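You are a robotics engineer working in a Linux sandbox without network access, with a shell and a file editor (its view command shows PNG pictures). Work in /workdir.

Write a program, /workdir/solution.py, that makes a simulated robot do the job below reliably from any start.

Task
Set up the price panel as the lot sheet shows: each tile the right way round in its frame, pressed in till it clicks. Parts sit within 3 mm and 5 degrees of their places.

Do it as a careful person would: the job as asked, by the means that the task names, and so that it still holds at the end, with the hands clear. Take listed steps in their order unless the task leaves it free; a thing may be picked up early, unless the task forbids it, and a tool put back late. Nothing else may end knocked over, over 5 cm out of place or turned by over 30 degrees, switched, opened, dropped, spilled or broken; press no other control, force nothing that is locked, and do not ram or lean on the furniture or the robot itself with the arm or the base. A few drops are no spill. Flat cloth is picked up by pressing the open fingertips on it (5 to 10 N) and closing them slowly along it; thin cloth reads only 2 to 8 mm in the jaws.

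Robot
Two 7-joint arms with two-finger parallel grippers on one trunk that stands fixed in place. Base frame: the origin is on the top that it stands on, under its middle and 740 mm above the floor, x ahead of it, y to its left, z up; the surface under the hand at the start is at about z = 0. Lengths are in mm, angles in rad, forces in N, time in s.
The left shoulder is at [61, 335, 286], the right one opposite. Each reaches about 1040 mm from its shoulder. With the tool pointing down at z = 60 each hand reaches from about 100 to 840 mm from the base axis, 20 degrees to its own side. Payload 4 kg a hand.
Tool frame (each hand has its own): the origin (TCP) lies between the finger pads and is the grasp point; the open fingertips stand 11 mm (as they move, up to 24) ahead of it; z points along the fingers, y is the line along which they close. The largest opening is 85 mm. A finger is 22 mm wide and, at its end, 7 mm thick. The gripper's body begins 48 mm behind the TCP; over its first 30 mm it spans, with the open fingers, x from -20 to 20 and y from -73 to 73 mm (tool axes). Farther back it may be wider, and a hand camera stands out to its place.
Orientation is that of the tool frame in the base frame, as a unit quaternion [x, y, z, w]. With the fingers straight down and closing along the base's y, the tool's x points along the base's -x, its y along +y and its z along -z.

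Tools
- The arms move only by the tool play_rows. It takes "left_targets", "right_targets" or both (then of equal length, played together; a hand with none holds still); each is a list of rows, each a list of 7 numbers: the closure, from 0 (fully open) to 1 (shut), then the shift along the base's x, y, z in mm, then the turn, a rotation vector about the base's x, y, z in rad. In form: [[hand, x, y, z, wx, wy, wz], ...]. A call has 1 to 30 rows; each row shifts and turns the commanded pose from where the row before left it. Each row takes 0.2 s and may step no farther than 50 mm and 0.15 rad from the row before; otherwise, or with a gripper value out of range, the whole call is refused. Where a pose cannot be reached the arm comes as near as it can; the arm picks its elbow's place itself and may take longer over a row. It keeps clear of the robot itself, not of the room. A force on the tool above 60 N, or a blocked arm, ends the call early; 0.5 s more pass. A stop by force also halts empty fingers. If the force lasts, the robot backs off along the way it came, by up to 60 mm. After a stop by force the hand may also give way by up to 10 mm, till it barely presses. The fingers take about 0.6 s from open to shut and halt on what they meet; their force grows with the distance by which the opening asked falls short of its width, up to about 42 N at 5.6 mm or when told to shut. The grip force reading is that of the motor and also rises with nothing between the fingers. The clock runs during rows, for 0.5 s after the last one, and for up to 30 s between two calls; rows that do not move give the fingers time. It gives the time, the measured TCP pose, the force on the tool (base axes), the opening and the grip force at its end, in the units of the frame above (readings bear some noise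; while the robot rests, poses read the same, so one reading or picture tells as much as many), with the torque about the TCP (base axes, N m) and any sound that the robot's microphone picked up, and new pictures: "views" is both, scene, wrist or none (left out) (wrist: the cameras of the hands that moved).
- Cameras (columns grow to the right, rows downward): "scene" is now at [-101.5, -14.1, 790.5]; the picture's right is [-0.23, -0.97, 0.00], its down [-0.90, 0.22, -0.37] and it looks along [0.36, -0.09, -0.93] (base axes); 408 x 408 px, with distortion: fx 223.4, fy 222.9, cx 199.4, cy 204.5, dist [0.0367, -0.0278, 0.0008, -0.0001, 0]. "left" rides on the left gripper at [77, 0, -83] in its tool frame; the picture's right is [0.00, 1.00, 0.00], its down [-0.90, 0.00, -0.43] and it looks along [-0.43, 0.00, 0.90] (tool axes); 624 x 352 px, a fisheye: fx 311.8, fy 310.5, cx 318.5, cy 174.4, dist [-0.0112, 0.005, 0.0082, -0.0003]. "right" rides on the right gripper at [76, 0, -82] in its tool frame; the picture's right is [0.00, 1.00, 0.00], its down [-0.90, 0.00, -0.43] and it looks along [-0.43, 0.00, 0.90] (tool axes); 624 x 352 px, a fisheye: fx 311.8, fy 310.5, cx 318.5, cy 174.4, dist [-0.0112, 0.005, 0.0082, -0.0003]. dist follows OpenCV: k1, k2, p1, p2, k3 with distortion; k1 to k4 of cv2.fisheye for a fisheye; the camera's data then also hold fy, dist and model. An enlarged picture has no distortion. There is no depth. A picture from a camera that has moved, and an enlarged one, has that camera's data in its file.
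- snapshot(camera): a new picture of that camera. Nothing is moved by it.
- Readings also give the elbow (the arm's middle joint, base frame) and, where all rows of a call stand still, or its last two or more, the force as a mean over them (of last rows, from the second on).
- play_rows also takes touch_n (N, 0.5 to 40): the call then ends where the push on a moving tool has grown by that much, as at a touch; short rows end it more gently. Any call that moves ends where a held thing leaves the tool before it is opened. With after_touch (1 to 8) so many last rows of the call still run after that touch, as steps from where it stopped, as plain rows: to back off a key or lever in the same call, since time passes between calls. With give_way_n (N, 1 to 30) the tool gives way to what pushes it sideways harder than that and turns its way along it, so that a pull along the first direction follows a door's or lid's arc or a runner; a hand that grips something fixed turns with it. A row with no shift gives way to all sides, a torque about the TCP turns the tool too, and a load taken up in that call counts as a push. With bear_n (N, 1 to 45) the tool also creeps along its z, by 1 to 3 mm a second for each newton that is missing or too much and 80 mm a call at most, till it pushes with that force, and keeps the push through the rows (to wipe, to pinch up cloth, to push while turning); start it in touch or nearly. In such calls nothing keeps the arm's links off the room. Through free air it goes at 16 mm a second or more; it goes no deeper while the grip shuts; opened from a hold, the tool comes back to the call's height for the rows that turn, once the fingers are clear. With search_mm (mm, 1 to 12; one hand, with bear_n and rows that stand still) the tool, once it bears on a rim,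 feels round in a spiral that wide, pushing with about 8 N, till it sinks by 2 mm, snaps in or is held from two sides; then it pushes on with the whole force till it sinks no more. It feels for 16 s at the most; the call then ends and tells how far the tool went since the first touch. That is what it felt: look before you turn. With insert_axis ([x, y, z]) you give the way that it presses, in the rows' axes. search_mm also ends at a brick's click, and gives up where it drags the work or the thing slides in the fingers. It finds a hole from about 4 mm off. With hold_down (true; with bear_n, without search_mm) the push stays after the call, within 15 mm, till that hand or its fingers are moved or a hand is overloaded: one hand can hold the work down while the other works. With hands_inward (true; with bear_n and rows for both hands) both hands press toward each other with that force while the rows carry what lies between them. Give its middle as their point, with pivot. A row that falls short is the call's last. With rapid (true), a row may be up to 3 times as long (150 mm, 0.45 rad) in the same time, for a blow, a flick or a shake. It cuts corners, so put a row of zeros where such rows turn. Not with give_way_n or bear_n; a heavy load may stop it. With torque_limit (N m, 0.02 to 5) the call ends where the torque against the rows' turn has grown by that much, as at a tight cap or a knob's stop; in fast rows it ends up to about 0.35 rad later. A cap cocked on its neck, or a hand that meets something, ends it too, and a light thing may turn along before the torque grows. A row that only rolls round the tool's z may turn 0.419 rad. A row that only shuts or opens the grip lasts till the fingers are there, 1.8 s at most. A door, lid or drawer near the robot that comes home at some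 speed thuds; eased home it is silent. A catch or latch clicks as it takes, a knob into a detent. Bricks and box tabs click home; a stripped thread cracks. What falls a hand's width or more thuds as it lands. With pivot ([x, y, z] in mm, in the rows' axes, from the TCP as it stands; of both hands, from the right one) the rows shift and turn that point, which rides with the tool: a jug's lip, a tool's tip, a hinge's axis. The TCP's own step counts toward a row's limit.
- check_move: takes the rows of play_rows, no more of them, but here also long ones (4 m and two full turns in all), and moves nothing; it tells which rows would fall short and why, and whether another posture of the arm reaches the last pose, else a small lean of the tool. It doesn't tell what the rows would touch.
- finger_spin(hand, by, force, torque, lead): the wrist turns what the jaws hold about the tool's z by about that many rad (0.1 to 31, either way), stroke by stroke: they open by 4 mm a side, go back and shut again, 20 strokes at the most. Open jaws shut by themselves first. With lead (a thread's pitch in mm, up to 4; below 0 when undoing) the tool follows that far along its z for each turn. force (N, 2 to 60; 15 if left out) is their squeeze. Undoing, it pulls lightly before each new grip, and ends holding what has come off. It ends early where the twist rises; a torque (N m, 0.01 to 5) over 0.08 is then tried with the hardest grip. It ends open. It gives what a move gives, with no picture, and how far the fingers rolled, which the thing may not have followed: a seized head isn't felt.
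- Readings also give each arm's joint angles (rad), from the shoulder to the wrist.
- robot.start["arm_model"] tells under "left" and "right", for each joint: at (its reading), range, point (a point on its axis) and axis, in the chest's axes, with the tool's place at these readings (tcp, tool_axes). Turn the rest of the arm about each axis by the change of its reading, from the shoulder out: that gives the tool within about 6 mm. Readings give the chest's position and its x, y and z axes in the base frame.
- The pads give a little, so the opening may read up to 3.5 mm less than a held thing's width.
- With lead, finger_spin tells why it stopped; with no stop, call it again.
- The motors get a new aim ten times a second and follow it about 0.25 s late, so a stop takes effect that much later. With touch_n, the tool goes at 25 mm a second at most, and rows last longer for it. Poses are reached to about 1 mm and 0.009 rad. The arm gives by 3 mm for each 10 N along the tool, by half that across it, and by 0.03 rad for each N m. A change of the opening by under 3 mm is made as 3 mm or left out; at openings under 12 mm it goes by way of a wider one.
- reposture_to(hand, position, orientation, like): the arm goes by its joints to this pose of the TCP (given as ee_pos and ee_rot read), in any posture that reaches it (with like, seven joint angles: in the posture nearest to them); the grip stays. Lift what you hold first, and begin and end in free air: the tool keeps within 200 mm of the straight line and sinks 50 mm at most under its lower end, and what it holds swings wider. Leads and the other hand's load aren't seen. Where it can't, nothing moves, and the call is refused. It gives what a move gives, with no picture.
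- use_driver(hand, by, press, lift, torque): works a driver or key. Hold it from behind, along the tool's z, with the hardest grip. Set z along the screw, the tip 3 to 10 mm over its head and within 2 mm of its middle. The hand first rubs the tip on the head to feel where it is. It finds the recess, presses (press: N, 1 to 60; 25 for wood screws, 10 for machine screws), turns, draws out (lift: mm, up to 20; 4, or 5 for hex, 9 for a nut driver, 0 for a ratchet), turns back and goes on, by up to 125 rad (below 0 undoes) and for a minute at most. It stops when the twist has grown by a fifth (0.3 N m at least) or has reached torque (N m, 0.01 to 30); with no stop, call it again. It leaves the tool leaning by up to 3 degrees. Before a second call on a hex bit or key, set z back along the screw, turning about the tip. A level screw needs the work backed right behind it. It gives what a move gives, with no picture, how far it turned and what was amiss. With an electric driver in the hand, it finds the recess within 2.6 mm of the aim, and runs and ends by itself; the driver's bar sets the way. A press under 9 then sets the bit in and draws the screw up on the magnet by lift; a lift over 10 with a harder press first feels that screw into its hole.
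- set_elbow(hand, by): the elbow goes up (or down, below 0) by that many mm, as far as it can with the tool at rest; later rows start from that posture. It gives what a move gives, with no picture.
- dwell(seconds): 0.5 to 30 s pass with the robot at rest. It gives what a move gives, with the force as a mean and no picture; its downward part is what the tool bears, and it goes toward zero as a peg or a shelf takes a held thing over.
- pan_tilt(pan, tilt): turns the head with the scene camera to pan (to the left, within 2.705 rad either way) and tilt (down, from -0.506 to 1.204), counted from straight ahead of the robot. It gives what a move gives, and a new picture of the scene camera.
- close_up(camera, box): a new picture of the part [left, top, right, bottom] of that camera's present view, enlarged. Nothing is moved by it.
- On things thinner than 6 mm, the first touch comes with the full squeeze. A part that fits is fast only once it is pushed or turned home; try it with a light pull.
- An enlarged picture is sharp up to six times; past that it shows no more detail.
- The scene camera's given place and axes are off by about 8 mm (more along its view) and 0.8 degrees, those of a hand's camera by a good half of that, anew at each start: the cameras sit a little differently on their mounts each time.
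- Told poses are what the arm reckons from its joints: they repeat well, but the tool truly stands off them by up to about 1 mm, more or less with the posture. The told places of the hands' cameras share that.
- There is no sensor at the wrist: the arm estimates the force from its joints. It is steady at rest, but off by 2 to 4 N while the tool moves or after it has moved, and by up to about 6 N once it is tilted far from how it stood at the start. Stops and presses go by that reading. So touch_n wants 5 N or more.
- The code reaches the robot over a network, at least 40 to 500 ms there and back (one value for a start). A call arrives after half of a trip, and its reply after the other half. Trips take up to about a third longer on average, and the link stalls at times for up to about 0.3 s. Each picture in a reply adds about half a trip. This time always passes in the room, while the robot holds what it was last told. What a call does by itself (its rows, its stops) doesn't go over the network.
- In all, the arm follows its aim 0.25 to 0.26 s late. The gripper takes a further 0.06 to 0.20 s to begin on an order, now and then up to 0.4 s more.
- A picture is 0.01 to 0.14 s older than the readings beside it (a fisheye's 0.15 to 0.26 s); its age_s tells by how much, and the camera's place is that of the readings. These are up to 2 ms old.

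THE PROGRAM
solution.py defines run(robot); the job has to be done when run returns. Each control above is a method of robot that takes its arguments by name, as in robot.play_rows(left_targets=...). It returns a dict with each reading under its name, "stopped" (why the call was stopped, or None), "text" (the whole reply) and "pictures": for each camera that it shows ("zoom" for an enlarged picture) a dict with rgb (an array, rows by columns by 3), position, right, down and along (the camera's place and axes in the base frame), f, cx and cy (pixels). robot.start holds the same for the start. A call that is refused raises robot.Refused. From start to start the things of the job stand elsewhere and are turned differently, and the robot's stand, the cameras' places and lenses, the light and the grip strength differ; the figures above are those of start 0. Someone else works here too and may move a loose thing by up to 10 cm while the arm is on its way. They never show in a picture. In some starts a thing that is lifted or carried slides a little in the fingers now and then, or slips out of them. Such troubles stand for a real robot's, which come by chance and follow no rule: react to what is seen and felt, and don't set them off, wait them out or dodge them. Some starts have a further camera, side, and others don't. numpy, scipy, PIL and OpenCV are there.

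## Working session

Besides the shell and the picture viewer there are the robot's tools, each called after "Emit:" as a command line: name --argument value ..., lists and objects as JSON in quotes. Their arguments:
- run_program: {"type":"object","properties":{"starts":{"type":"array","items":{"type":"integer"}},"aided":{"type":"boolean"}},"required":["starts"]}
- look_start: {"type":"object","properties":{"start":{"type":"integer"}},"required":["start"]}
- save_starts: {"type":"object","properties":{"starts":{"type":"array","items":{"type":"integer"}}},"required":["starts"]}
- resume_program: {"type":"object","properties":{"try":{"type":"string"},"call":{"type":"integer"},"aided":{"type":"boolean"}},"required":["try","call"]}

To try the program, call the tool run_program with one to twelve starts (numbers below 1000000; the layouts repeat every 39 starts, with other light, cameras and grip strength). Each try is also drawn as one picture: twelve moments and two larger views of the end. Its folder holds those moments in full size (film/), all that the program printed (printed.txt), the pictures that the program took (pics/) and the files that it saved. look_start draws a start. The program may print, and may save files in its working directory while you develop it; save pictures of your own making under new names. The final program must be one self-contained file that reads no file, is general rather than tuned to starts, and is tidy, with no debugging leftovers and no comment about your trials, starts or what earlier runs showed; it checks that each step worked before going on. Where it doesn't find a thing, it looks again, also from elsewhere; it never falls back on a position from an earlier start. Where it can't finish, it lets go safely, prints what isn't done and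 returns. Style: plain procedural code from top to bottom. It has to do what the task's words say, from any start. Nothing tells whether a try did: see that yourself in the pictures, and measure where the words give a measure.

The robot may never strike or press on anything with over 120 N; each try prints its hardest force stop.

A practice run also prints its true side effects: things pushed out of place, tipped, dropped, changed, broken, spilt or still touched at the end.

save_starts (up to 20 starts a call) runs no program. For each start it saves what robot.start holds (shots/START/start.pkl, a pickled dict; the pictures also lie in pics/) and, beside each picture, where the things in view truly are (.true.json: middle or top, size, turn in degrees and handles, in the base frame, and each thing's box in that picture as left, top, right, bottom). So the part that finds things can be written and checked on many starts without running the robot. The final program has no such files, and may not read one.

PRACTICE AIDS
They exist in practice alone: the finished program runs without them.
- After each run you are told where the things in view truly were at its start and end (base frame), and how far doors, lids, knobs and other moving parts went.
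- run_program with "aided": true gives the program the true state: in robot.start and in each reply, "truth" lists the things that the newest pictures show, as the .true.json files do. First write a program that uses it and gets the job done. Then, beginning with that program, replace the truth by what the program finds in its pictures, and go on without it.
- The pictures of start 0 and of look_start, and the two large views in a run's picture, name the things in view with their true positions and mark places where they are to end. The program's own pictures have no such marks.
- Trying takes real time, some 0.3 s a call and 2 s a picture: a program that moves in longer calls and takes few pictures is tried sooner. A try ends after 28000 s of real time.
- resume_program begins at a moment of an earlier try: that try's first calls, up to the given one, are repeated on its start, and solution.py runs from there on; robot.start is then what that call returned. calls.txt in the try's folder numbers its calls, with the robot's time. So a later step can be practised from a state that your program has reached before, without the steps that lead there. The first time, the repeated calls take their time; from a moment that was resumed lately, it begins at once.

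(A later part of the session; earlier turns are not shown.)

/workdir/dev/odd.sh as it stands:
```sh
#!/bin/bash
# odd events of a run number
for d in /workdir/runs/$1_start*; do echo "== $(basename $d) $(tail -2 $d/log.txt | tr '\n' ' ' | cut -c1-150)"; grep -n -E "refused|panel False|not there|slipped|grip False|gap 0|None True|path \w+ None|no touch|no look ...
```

```bash
cd /workdir; cp solution.py dev/solution_run014.py; dev/odd.sh 014 140; cat runs/014_start*/log.txt | grep -c "bear 45"; cat runs/014_start*/log.txt | grep -o "proud [-0-9.]*" | awk '{print int($2+0.5)}' | sort | uniq -c | tr '\n' ' '; grep -h "mount" runs/014_start*/log.txt | sed 's/.*\] \[/[/' | tr '\n' ' '
```

```text
== 014_start1 All tiles are pressed into their frames. t 679.8 
== 014_start11 All tiles are pressed into their frames. t 522.7 
== 014_start14 All tiles are pressed into their frames. t 758.5 
== 014_start18 All tiles are pressed into their frames. t 600.9 
107:    path left None True
== 014_start20 All tiles are pressed into their frames. t 565.3 
99:[v33][v34]  held 500/1 [ 0.18  0.91 -1.76] [ 0.   -0.01 -0.01] ERR [0.8, -0.2, 0.6] -0.1 tilt 1
== 014_start22 All tiles are pressed into their frames. t 838.3 
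5:    off posture left [0.   0.   0.   0.4  0.   1.5  0.79] [0.39 0.   0.39 0.39 0.   1.52 0.78]
62:  grip True gap 0.0 at [-0.1  1.   0.6]
64:[v24]  found [ 412.8 -495.2   11. ] [0. 0. 1.] ERR [0.8, 0.8, 0.0] -0.6 tilt 0
131:    path right None True
141:    off posture right [ 0.24  0.    0.43  1.08 -0.24  1.59 -2.59] [ 0.54 -0.    0.73  1.09 -0.24  1.6  -2.59]
142:    off posture right [ 0.    0.    0.    0.4   0.    1.5  -2.66] [ 0.6  -0.02  0.54  0.43  0.06  1.49 -2.67]
== 014_start28 All tiles are pressed into their frames. t 721.0 
84:    refused left [1.26 1.27 0.14 0.46 0.09 1.52 1.09] [ 1.23  1.33 -0.02  0.32 -0.1   1.7  -0.52] it found no way there; nothing moved
92:    off posture left [ 0.    0.    0.    0.4   0.    1.5  -1.43] [ 0.44 -0.02  0.41  0.42  0.03  1.5  -1.44]
106:[v35][v36]  held 500/1 [-0.38  0.86  1.39] [-0.01  0.   -0.  ] ERR [0.9, 1.5, 0.6] 0.0 tilt 1
141:    off posture right [-0.92 -0.   -0.01  1.23 -0.13  1.5  -0.05] [-0.27 -0.02  0.61  1.25 -0.1   1.49 -0.07]
142:    off posture right [-2.01  0.01 -0.18  2.05 -0.27  1.51  2.62] [-1.44 -0.01  0.38  2.07 -0.27  1.5   2.61]
== 014_start3 All tiles are pressed into their frames. t 682.3 
69:     241.9 stopped in row 2 (right hand): the held thing left the tool; the commanded pose is now the measured one []
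70:FAO 27 has slipped out of the fingers
72:[v25]  found [289.7 303.4  11. ] [ 0. -0.  1.] ERR [0.7, -0.6, -0.0] -0.4 tilt 0
112:     429.0 stopped (left hand): the held thing left the tool; the commanded pose is now the measured one []
113:    off posture left [ 1.11  0.82  0.01  1.45 -0.01  0.87  0.53] [ 0.6   0.68  0.    1.78 -0.01  0.68 -0.82]
114:SALVAJE has slipped out of the fingers
117:[v39]  found [445.8  84.7  11. ] [0. 0. 1.] ERR [-0.2, -1.3, -0.0] 0.1 tilt 0
== 014_start5 All tiles are pressed into their frames. t 635.1 
== 014_start6 All tiles are pressed into their frames. t 730.8 
== 014_start7 All tiles are pressed into their frames. t 579.9 
== 014_start9 All tiles are pressed into their frames. t 688.2 
50:[v19][v20]  held 500/1 [-0.54  0.86 -2.74] [-0.01  0.    0.  ] ERR [-0.4, 1.1, 0.9] -0.2 tilt 1
84:  grip True gap 0.0 at [ 0.4 -0.   0.4]
86:[v31]  found [ 368.  -260.4   11. ] [0. 0. 1.] ERR [0.0, 0.6, -0.0] 0.9 tilt 0
32
      5 0      84 1      43 2 [0.31, 0.43, 0.4] [0.3, 0.42, 0.31] [0.36, 0.51, 0.41] [0.31, 0.41, 0.56] [0.38, 2.14, 0.41] [2.35, 0.42, 0.69] [0.45, 0.64, 0.35] [0.31, 0.33, 0.36] [0.59, 0.68, 0.79] [0.28, 0.44, 0.4] [0.34, 0.47, 0.6] [0.31, 0.42, 0.34] [0.31, 0.39, 0.4] [0.28, 0.41, 0.36] [0.37, 0.42, 0.54] [0.32, 0.54, 0.45] [0.33, 0.43, 0.54] [0.29, 0.36, 0.36] [0.26, 0.43, 0.49] [0.37, 0.49, 0.46] [0.26, 0.31, 0.42] [0.31, 0.43, 0.42] [0.31, 0.4, 0.49] [0.41, 0.71, 0.41] [0.32, 0.35, 0.38] [0.3, 0.42, 0.53] 
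```

```bash
cd /workdir && wc -l dev/parts/* && cat dev/build.sh
```

```text
    46 dev/parts/00_head.py
    58 dev/parts/10_geom.py
   384 dev/parts/20_vision.py
   387 dev/parts/30_arms.py
   337 dev/parts/40_look.py
   111 dev/parts/50_plan.py
   320 dev/parts/60_job.py
    25 dev/parts/80_dev.py
   261 dev/parts/90_prints.py
  1929 total
#!/bin/bash
# usage: [FINAL=1] build.sh out part...   (joins parts with two blank lines; FINAL strips #DEV lines)
cd /workdir; out=$1; shift
python3 - "$out" "$@" <<'P'
import sys,os
s='\n\n\n'.join(open(f).read().strip('\n') for f in sys.argv[2:])+'\n'
if os.environ.get('FINAL'):
    s=''.join(l for l in s.splitlines(True) if not l.rstrip().endswith('#DEV')).replace('Refused as refusal:','Refused:')
open(sys.argv[1],'w').write(s)
P
```

```bash
cd /workdir && cat dev/parts/00_head* dev/parts/10_geom* dev/parts/30_arms*
```

```text
"""Set up the price panel as the lot sheet shows.

The hand cameras are calibrated on the panel, the lot sheet is read, and the tiles are found by
their print. Each tile is then picked up, measured in the jaws against its frame, set in and
pressed home. Lengths are in mm, angles in rad; a pose is a 4 x 4 matrix in the base frame.
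"""
import base64
from collections import Counter
from functools import lru_cache
from types import SimpleNamespace

import cv2
import numpy as np
from scipy import ndimage
from scipy.spatial.transform import Rotation

HANDS = ("left", "right")

# Tiles: width, height and colour of the face. A tile's pose is that of the middle of its face.
TILE_THICKNESS = 11.0
TILES = {
    "MERLUZA": (164, 34, "black"), "LUBINA": (164, 34, "black"), "EUR/kg": (54, 46, "black"),
    "EXTRA": (46, 34, "green"),
    **{word: (105, 24, "white") for word in ("FAO 27", "FAO 34", "SALVAJE", "ANZUELO", "FRESCO")},
    **{digit: (30, 46, "yellow") for digit in "123579"},
}

# The panel: its pose is that of the middle of its floor. Frames: x, y, width, height.
PANEL_SIZE = (250, 236)
PANEL_FLOOR = 8.0
RIM_TOP = 11.0
SEATED_TOP = PANEL_FLOOR + TILE_THICKNESS
FRAMES = [
    (-29, 68, 164, 34), (88, 68, 46, 34),
    (-58.5, 21, 105, 24), (58.5, 21, 105, 24), (-58.5, -21, 105, 24), (58.5, -21, 105, 24),
    (-96, -76, 30, 46), (-58, -76, 30, 46), (-6, -76, 30, 46), (32, -76, 30, 46), (84, -76, 54, 46),
]

# The lot sheet leans on a stand and bears an enlarged picture of the finished panel.
SHEET_SIZE = (420, 193, 265)
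SHEET_LEAN = np.radians(60)
SHEET_PICTURE_AT = (-62, -27, 123)
SHEET_PICTURE_SCALE = 1.079

CARRY_HEIGHT = 43.0
PRINT_PX_PER_MM = 3
# ---------------------------------------------------------------- geometry

def make_pose(position=(0, 0, 0), turn=(0, 0, 0)):
    pose = np.eye(4)
    pose[:3, :3] = Rotation.from_rotvec(turn).as_matrix()
    pose[:3, 3] = position
    return pose


def flat_pose(x, y, z, yaw):
    return make_pose((x, y, z), (0, 0, yaw))


def yaw_of(pose):
    return np.arctan2(pose[1, 0], pose[0, 0])


def shifted(pose, by):
    return make_pose(by) @ pose


def carry(pose, points):
    """Points given in a pose's frame (or in that of each of several poses), in the outer frame."""
    shift = pose[:3, 3] if pose.ndim == 2 else pose[:, None, :3, 3]
    return np.asarray(points, float) @ pose[..., :3, :3].swapaxes(-1, -2) + shift


def pose_step(start, end):
    """The shift and the rotation vector, in base axes, that lead from one pose to another."""
    turn = Rotation.from_matrix(end[:3, :3] @ start[:3, :3].T).as_rotvec()
    return end[:3, 3] - start[:3, 3], turn


def corners(width, height):
    return np.array([[-1, 1, 0], [1, 1, 0], [1, -1, 0], [-1, -1, 0]]) * [width / 2, height / 2, 0]


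def raster(width, height, px_per_mm=1.0):
    """The points of a face, laid out like the pixels of a picture of it."""
    xs = (np.arange(round(width * px_per_mm)) + 0.5) / px_per_mm - width / 2
    ys = height / 2 - (np.arange(round(height * px_per_mm)) + 0.5) / px_per_mm
    x, y = np.meshgrid(xs, ys)
    return np.stack([x, y, np.zeros_like(x)], -1)


def solve(residuals, sigmas, tolerance, rounds=6):
    """Robust least squares for small corrections that are expected to lie within sigmas."""
    sigmas = np.asarray(sigmas, float)
    x = np.zeros(len(sigmas))
    for _ in range(rounds):
        error = residuals(x * sigmas)
        jacobian = np.stack([(residuals((x + 1e-3 * unit) * sigmas) - error) / 1e-3
                             for unit in np.eye(len(x))], 1)
        spread = max(tolerance, 1.5 * np.median(np.abs(error)))
        weight = min(1.0, 60 / len(error)) / (spread ** 2 + error ** 2) / (1 + (error / spread / 3) ** 2)
        x -= np.linalg.solve(jacobian.T @ (weight[:, None] * jacobian) + np.eye(len(x)),
                             jacobian.T @ (weight * error) + x)
    return x * sigmas, residuals(x * sigmas)
# ---------------------------------------------------------------- the arms: model and planning

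CAMERA_IN_TOOL = make_pose((77, 0, -83), (0, -0.444, 0)) @ make_pose(turn=(0, 0, np.pi / 2))
HAND_DOWN = make_pose(turn=(0, np.pi, 0))
PARKED = np.array([0, 0, 0, 0.4, 0, 1.5])

# Balls (x, y, z, radius) that stand for the head's mast, and for a hand in its tool frame.
MAST_BALLS = np.array(
    [(0, 0, 15, 52)]
    + [(x, y, 90, 18) for x in range(-105, 61, 15) for y in (-14, 14)]
    + [(5 - 0.19 * z, 0, z, 22) for z in range(100, 680, 20)]
    + [(-110, 0, 700, 50), (-110, 0, 780, 70)], float)
HAND_BALLS = np.array([(0, -52, -63, 22), (0, 52, -63, 22), (0, -25, -65, 22), (0, 25, -65, 22),
                       (0, 0, -110, 42), (77, 0, -95, 28), (50, 0, -125, 25),
                       (0, 0, -160, 48), (0, 0, -210, 46), (0, 0, -260, 48)], float)
LINK_BALLS = 13


def arm_chain(start, hand):
    model = start["arm_model"][hand]
    chest = make_pose(start["chest position"])
    chest[:3, :3] = np.array(start["chest axes"]).T
    tool = make_pose(model["tcp"])
    tool[:3, :3] = Rotation.from_matrix(np.array(model["tool_axes"]).T).as_matrix()
    axes = np.array(model["axis"]) @ chest[:3, :3].T
    return SimpleNamespace(at=np.array(model["at"]), limits=np.array(model["range"]), tool=chest @ tool,
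                           points=carry(chest, model["point"]),
                           axes=axes / np.linalg.norm(axes, axis=1, keepdims=True))


def forward(chain, joints):
    """For each row of joint angles: the tool's pose, and the joints' points and axes."""
    joints = np.atleast_2d(joints)
    frame = np.tile(np.eye(4), (len(joints), 1, 1))
    points, axes = np.zeros((2, len(joints), 7, 3))
    for j, (point, axis) in enumerate(zip(chain.points, chain.axes)):
        points[:, j] = frame[:, :3, :3] @ point + frame[:, :3, 3]
        axes[:, j] = frame[:, :3, :3] @ axis
        twist = np.zeros((4, 4))
        twist[:3, :3] = np.cross(np.eye(3), axis)
        twist[:3, 3] = -twist[:3, :3] @ point
        angle = (joints[:, j] - chain.at[j])[:, None, None]
        frame = frame @ (np.eye(4) + np.sin(angle) * twist + (1 - np.cos(angle)) * (twist @ twist))
    return frame @ chain.tool, points, axes


def inverse(chain, poses, seeds, rounds=22, margin=0.07):
    """Joint angles near the seeds that reach the poses, and which of them do."""
    joints, miss = np.array(seeds, float), np.ones(len(seeds))
    low, high = chain.limits[:, 0] + margin, chain.limits[:, 1] - margin
    low[3] += 0.15
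    for _ in range(rounds):
        busy = miss > 3e-4
        if not busy.any():
            break
        tool, points, axes = forward(chain, joints[busy])
        turn = Rotation.from_matrix(poses[busy, :3, :3] @ tool[:, :3, :3].transpose(0, 2, 1)).as_rotvec()
        error = np.hstack([(poses[busy, :3, 3] - tool[:, :3, 3]) / 300, turn])
        jacobian = np.concatenate([np.cross(axes, tool[:, None, :3, 3] - points) / 300, axes], 2)
        square = jacobian.transpose(0, 2, 1) @ jacobian + 0.002 * np.eye(6)
        step = (jacobian @ np.linalg.solve(square, error[..., None]))[..., 0]
        joints[busy] += step / np.maximum(1, np.abs(step).max(1, keepdims=True) / 0.6)
        joints[:, ::2] = (joints[:, ::2] + np.pi) % (2 * np.pi) - np.pi
        joints[:, 1::2] = np.clip(joints[:, 1::2], low[1::2], high[1::2])
        miss[busy] = np.abs(error).max(1)
    return joints, (miss < 0.003) & ((joints >= low) & (joints <= high)).all(1)


def joints_of(rig, hand):
    return np.array(rig.reading[hand + "_joint angles"], float)


def parked_joints(rig, hand):
    return np.r_[PARKED, joints_of(rig, hand)[6].clip(-2.9, 2.9)]


def tool_pose(rig, hand):
    return make_pose(rig.reading[hand + "_ee_pos"],
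                     Rotation.from_quat(rig.reading[hand + "_ee_rot"]).as_rotvec())


def gap_of(rig, hand):
    return rig.reading[hand + "_finger_gap"]


def other(hand):
    return HANDS[1 - HANDS.index(hand)]


def tip_length(opening):
    """How far the fingertips stand ahead of the TCP."""
    return np.sqrt(57 ** 2 - (opening / 2 - 6) ** 2) - 32.8


def arm_balls(rig, hand, joints, opening):
    """Balls along the links, the hand and the fingers, for each row of joint angles."""
    tool, points, _ = forward(rig.chain[hand], joints)
    shoulder, elbow, wrist = points[:, 1, None], points[:, 3, None], points[:, 5, None]
    links = np.concatenate([shoulder + np.linspace(0.2, 1, 7)[:, None] * (elbow - shoulder),
                            elbow + np.linspace(1 / 6, 1, 6)[:, None] * (wrist - elbow)], 1)
    fingers = [ball for side in (-1, 1) for ball in (
        (0, side * (opening / 2 + 18), -28, 20), (0, side * (opening / 2 + 5), -3, 14))]
    local = np.vstack([HAND_BALLS, fingers])
    radii = np.r_[np.linspace(62, 48, LINK_BALLS), local[:, 3]]
    return np.concatenate([links, carry(tool, local[:, :3])], 1), radii, tool


def column_balls(rig, hand):
    x, y, _ = rig.chain[hand].points[0]
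    return np.array([(x, y, z, 48 if z < 200 else 60) for z in range(10, 291, 35)])


def robot_balls(rig, hand, other_joints):
    """All of the robot but this hand's own arm."""
    centres, radii, _ = arm_balls(rig, other(hand), other_joints, 85)
    return np.vstack([MAST_BALLS, column_balls(rig, other(hand)), np.c_[centres[0], radii]])


def ball_gap(centres, radii, balls):
    flat = centres.reshape(-1, 3)
    square = (flat ** 2).sum(1)[:, None] - 2 * flat @ balls[:, :3].T + (balls[:, :3] ** 2).sum(1)
    gap = (np.sqrt(np.maximum(square, 0)) - balls[:, 3]).min(1)
    return (gap.reshape(centres.shape[:2]) - radii).min(1)


def sheet_gap(rig, points):
    """How far points lie outside the wedge of the lot sheet and its stand."""
    if rig.sheet is None:
        return points[..., 2] - SHEET_SIZE[2] - 10
    x, y, z = np.moveaxis(carry(np.linalg.inv(rig.sheet), points), -1, 0)
    front = z * np.cos(SHEET_LEAN) - (y + SHEET_SIZE[1] / 2 + 3) * np.sin(SHEET_LEAN)
    profile = np.max([front, z - SHEET_SIZE[2], y - SHEET_SIZE[1] / 2], 0)
    side = np.abs(x) - SHEET_SIZE[0] / 2
    return np.where((profile > 0) & (side > 0), np.hypot(profile, side), np.maximum(profile, side))


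def work_area(rig):
    """The outward normals and the offsets of the sides of the area that the job takes up."""
    hull = cv2.convexHull(np.array(rig.spots, np.float32))[:, 0]
    sides = np.roll(hull, -1, 0) - hull
    normals = sides[:, ::-1] * [1, -1] / np.linalg.norm(sides, axis=1, keepdims=True)
    return normals, (normals * hull).sum(1)


def clearance(rig, hand, joints, opening, other_joints, floor=None):
    """For each row of joint angles, the room left to the robot, the sheet, the table and the wall.

    A wall may stand behind the sheet, so on that side the arm stays over the work area.
    With floor, the fingertips and a held tile have to stay that high, too.
    """
    centres, radii, tool = arm_balls(rig, hand, joints, opening)
    table = (centres[..., 2] - radii)[:, :-4].min(1) - SEATED_TOP
    if floor is not None:
        tips = [(x, side * opening / 2, tip_length(opening)) for x in (-11, 11) for side in (-1, 1)]
        ahead = carry(tool, np.vstack([tips, rig.load[hand]]))
        table = np.minimum(table, 4 * (ahead[..., 2].min(1) - floor))
        centres, radii = np.concatenate([centres, ahead], 1), np.r_[radii, np.full(ahead.shape[1], 3)]
    own = slice(LINK_BALLS - 1, None)
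    upper_arm = np.linalg.norm(centres[:, own, None] - centres[:, None, :5], axis=3) - radii[:5]
    normals, offsets = work_area(rig)
    walled = normals @ rig.sheet[:2, 1] > 0.6 if rig.sheet is not None else np.ones(len(normals), bool)
    leeway = np.where(walled, np.where(np.arange(len(radii)) < LINK_BALLS - 2, 55, 115)[:, None], 230)
    return np.min([
        table,
        (sheet_gap(rig, centres) - radii).min(1) - 4,
        ball_gap(centres, radii, robot_balls(rig, hand, other_joints)),
        ball_gap(centres[:, own], radii[own], column_balls(rig, hand)),
        (upper_arm.min(2) - radii[own]).min(1),
        (offsets + leeway - centres[..., :2] @ normals.T).min((1, 2)),
    ], 0)


def postures(rig, hand, poses, opening, rise=0.0, floor=None):
    """For each tool pose the handiest posture and its cost, which is infinite where there is none.

    With rise, the pose that much higher has to be within reach as well, and its posture is given.
    """
    chain, poses = rig.chain[hand], np.array(poses)
    best, cost = np.zeros((len(poses), 7)), np.full(len(poses), np.inf)
    reach = poses[:, :3, 3] - 309.5 * poses[:, :3, 2] - chain.points[1]
    near = np.nonzero(np.abs(np.linalg.norm(reach, axis=1) - 490) < 250)[0]
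    if not len(near):
        return best, cost
    swings = np.array([(0, 0.5), (0.35, 0.5), (-0.35, 0.5), (0.8, 0.6), (-0.8, 0.6), (1.4, 0.7), (-1.4, 0.7)])
    which = np.repeat(near, len(swings))
    swing, lean = np.tile(swings, (len(near), 1)).T
    seeds = np.tile([0, 0, 0, 1.6, 0, 1.0, 0], (len(which), 1))
    seeds[:, 0] = chain.axes[0, 2] * np.arctan2(reach[which, 1], reach[which, 0]) + swing
    seeds[:, 1], seeds[:, 2] = lean, swing
    tool, _, axes = forward(chain, seeds)
    seeds[:, 6] = np.arctan2((np.cross(tool[:, :3, 0], poses[which, :3, 0]) * axes[:, 6]).sum(1),
                             (tool[:, :3, 0] * poses[which, :3, 0]).sum(1))
    joints, good = inverse(chain, poses[which], seeds)
    stages = [joints]
    if rise:
        joints, also = inverse(chain, shifted(poses[which], (0, 0, rise)), joints, 8)
        good &= also & (np.abs(joints - stages[0]).max(1) < 0.9)
        stages.append(joints)
    costs = np.full(len(joints), np.inf)
    if good.any():
        stages = np.array(stages)[:, good]
        parked = parked_joints(rig, other(hand))
        room = np.min([clearance(rig, hand, stage, opening, parked, floor) for stage in stages], 0)
        slack = np.minimum(stages - chain.limits[:, 0], chain.limits[:, 1] - stages).min((0, 2))
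        costs[good] = (np.abs(joints[good] - joints_of(rig, hand)).max(1) * 0.25 + np.abs(swing[good]) * 0.5
                       + np.clip(1 - room / 40, 0, 1) * 2 + np.clip(1 - slack / 0.3, 0, 1) * 2
                       + np.where(room > 0, 0, np.inf))
    costs = costs.reshape(len(near), -1)
    best[near] = joints.reshape(len(near), -1, 7)[np.arange(len(near)), costs.argmin(1)]
    cost[near] = costs.min(1)
    return best, cost


def way_checker(rig, hand, start, goal):
    """A test of whether a straight move of the joints, on the way from start to goal, is free."""
    ends, opening, other_joints = np.array([start, goal]), gap_of(rig, hand), joints_of(rig, other(hand))
    room_at_ends = clearance(rig, hand, ends, opening, other_joints, SEATED_TOP)

    def free(a, b):
        way = np.linspace(a, b, int(np.abs(b - a)[:6].max() / 0.04 + abs(b - a)[6] / 0.15) + 2)
        wanted = (room_at_ends - 3 + 25 * np.abs(way[:, None] - ends).max(2)).min(1).clip(None, 22)
        return (clearance(rig, hand, way, opening, other_joints, SEATED_TOP) >= wanted).all()

    return free


def plan_carry(rig, hand, goal):
    """Postures that lead to the goal and keep the held tile level and low, or None."""
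    chain, in_hand, start = rig.chain[hand], rig.in_hand[hand], joints_of(rig, hand)
    free = way_checker(rig, hand, start, goal)
    for attempt, count in enumerate([1, 2, 3, 4] + 30 * [6, 9]):
        bow = rig.random.normal(0, [1, 0.7, 1, 1, 1, 0.7, 3]) * 0.06 * np.sqrt(max(0, attempt - 5))
        seeds = np.linspace(start, goal, count + 1) + np.sin(np.linspace(0, np.pi, count + 1))[:, None] * bow
        tiles = forward(chain, seeds)[0] @ in_hand
        heights = np.linspace(tiles[0, 2, 3], tiles[-1, 2, 3], count + 1)
        level = np.array([flat_pose(*tile[:2, 3], height, yaw_of(tile)) for tile, height in zip(tiles, heights)])
        route, good = inverse(chain, level @ np.linalg.inv(in_hand), seeds)
        route = np.array([start, *route[1:-1][good[1:-1]], goal])
        halfway = forward(chain, (route[:-1] + route[1:]) / 2)[0] @ in_hand
        low = halfway[:, 2, 3].max() < heights.max() + 12 + attempt
        if low and all(free(a, b) for a, b in zip(route, route[1:])):
            if attempt > 5: print("    carry attempt", attempt)  #DEV
            return list(route[1:])
    return None


def plan_path(rig, hand, goal):
    """Postures that lead the empty hand to the goal by straight moves of the joints, or None."""
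    chain, start = rig.chain[hand], joints_of(rig, hand)
    free = way_checker(rig, hand, start, goal)
    if free(start, goal):
        return [goal]
    # Grow a tree from each end, upward at first, till the two can be joined.
    trees = [[[start]], [[goal]]]
    for tree, end in zip(trees, (start, goal)):
        for height in (40, 100, 200, 300):
            raised, good = inverse(chain, shifted(forward(chain, end)[0], (0, 0, height)), [tree[-1][-1]], 10)
            if good[0] and free(tree[-1][-1], raised[0]):
                tree.append(tree[-1] + [raised[0]])
    pairs = sorted(((a, b) for a in trees[0] for b in trees[1]), key=lambda pair: len(pair[0]) + len(pair[1]))
    route = next((a + b[::-1] for a, b in pairs if free(a[-1], b[-1])), None)
    low, high = chain.limits[:, 0] + 0.1, chain.limits[:, 1] - 0.1
    for attempt in range(0 if route else 1500):
        grown, waiting = trees[attempt % 2], trees[1 - attempt % 2]
        aim = start + rig.random.random(7) * (goal - start) + rig.random.normal(0, 0.5, 7)
        branch = min(grown, key=lambda way: np.abs(way[-1] - aim).sum())
        step = np.clip(aim, low, high) - branch[-1]
        aim = branch[-1] + step * min(1, 0.7 / np.abs(step).max())
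        if free(branch[-1], aim):
            grown.append(branch + [aim])
            facing = min(waiting, key=lambda way: np.abs(way[-1] - aim).sum())
            if free(aim, facing[-1]):
                route = (grown[-1] + facing[::-1])[::1 if attempt % 2 == 0 else -1]
                break
    if not route:
        return None
    path, at = [], 0
    while at < len(route) - 1:
        at = next(k for k in range(len(route) - 1, at, -1) if k == at + 1 or free(route[at], route[k]))
        path.append(route[at])
    return path


# ---------------------------------------------------------------- the arms: moving

def remember(rig, reply):
    rig.reading = {**rig.reading, **reply}
    rig.slipped |= "left the tool" in (reply["stopped"] or "")
    rig.clicked |= any(sound in reply["text"] for sound in ("heard: snap", "heard: click"))
    if (reply["stopped"] and "as much as was asked" not in reply["stopped"]) or "heard" in reply["text"]: print("    ", reply["t"], reply["stopped"], [l for l in reply["text"].split("\n") if "heard" in l])  #DEV
    return reply


def move_joints(rig, hand, joints, splits=2):
    """Moves the joints straight to a posture, in halves if that is refused. Returns whether they did."""
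    start, pose = joints_of(rig, hand), forward(rig.chain[hand], joints)[0][0]
    try:
        reply = remember(rig, rig.robot.reposture_to(
            hand=hand, position=pose[:3, 3].tolist(), like=joints.tolist(),
            orientation=Rotation.from_matrix(pose[:3, :3]).as_quat().tolist()))
    except rig.robot.Refused as refusal:
        print("    refused", hand, start.round(2), joints.round(2), refusal)  #DEV
        return splits > 0 and all(move_joints(rig, hand, part, splits - 1) for part in ((start + joints) / 2, joints))
    if np.abs(joints_of(rig, hand) - joints).max() > 0.3: print("    off posture", hand, joints.round(2), joints_of(rig, hand).round(2))  #DEV
    return not reply["stopped"] and np.abs(joints_of(rig, hand) - joints).max() < 0.8


def travel(rig, hand, goal):
    """Takes the arm through free air to a posture. Returns whether it got there."""
    chain = rig.chain[hand]
    path = plan_path(rig, hand, goal) if rig.in_hand[hand] is None else plan_carry(rig, hand, goal)
    if path is None or len(path) > 4: print("    path", hand, path and len(path), rig.in_hand[hand] is not None)  #DEV
    for waypoint in path or []:
        start = joints_of(rig, hand)
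        places = forward(chain, np.linspace(start, waypoint, 9))[0][:, :3, 3]
        bow = np.linalg.norm(places - np.linspace(places[0], places[-1], 9), axis=1).max()
        parts = np.linspace(start, waypoint, int(np.sqrt(bow / 60)) + 2)[1:]
        if not all(move_joints(rig, hand, joints) for joints in parts):
            return False
    return np.linalg.norm(tool_pose(rig, hand)[:3, 3] - forward(chain, goal)[0][0, :3, 3]) < 10


def play(rig, hand, rows, **options):
    rows = [[float(rig.closure[hand]), *map(float, row)] for row in rows]
    return remember(rig, rig.robot.play_rows(**{hand + "_targets": rows}, **options))


def glide(rig, hand, target, stride=30.0, **options):
    """Moves the tool in a straight line."""
    shift, turn = pose_step(tool_pose(rig, hand), target)
    count = int(min(29, max(np.linalg.norm(shift) / stride, np.linalg.norm(turn) / 0.12))) + 1
    return play(rig, hand, [np.r_[shift, turn] / count] * count, **options)


def settle(rig, hand, target, within=0.5):
    """Glides to a pose and takes out what the motors leave over. Returns whether it is near."""
    for _ in range(3):
        stopped = glide(rig, hand, target)["stopped"]
        shift, turn = pose_step(tool_pose(rig, hand), target)
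        miss = max(np.linalg.norm(shift), 80 * np.linalg.norm(turn))
        if stopped or miss < within:
            break
    return not stopped and miss < 2.0


def lift(rig, hand, by):
    return glide(rig, hand, shifted(tool_pose(rig, hand), (0, 0, by)))


def touch_down(rig, hand, depth):
    """Lowers the tool gently by this much at most. Returns whether it met something."""
    return bool(glide(rig, hand, shifted(tool_pose(rig, hand), (0, 0, -depth)), 2.0, touch_n=8)["stopped"])


def set_opening(rig, hand, opening):
    closure = float(np.clip(1 - opening / 85, 0, 1))
    if closure != rig.closure[hand]:
        rig.closure[hand] = closure
        play(rig, hand, [np.zeros(6)])


def park(rig, hand):
    """Stands the arm upright, out of the other's way."""
    goal = parked_joints(rig, hand)
    now, then = arm_balls(rig, hand, [joints_of(rig, hand), goal], 85)[0]
    return np.linalg.norm(now - then, axis=1).max() < 50 or travel(rig, hand, goal)


def go_to(rig, hand, goal):
    """Parks the other arm and takes this one to a posture. Returns whether it got there."""
    if not park(rig, other(hand)):
        park(rig, hand)
        park(rig, other(hand))
    rig.active = hand
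    return travel(rig, hand, goal)


def make_rig(robot):
    """All that is known about the robot and the table."""
    chain = {hand: arm_chain(robot.start, hand) for hand in HANDS}
    return SimpleNamespace(
        robot=robot, reading=dict(robot.start), chain=chain, active=None, clicked=False, slipped=False,
        random=np.random.default_rng(0), mount={hand: np.eye(4) for hand in HANDS},
        closure={hand: 0.0 for hand in HANDS}, in_hand={hand: None for hand in HANDS},
        load={hand: np.zeros((0, 3)) for hand in HANDS}, panel=None, sheet=None, tiles={}, seated={},
        clicked_in=set(), setbacks=Counter(),
        spots=[spot[:2] for hand in HANDS for spot in (chain[hand].points[1], chain[hand].tool[:3, 3])])
```

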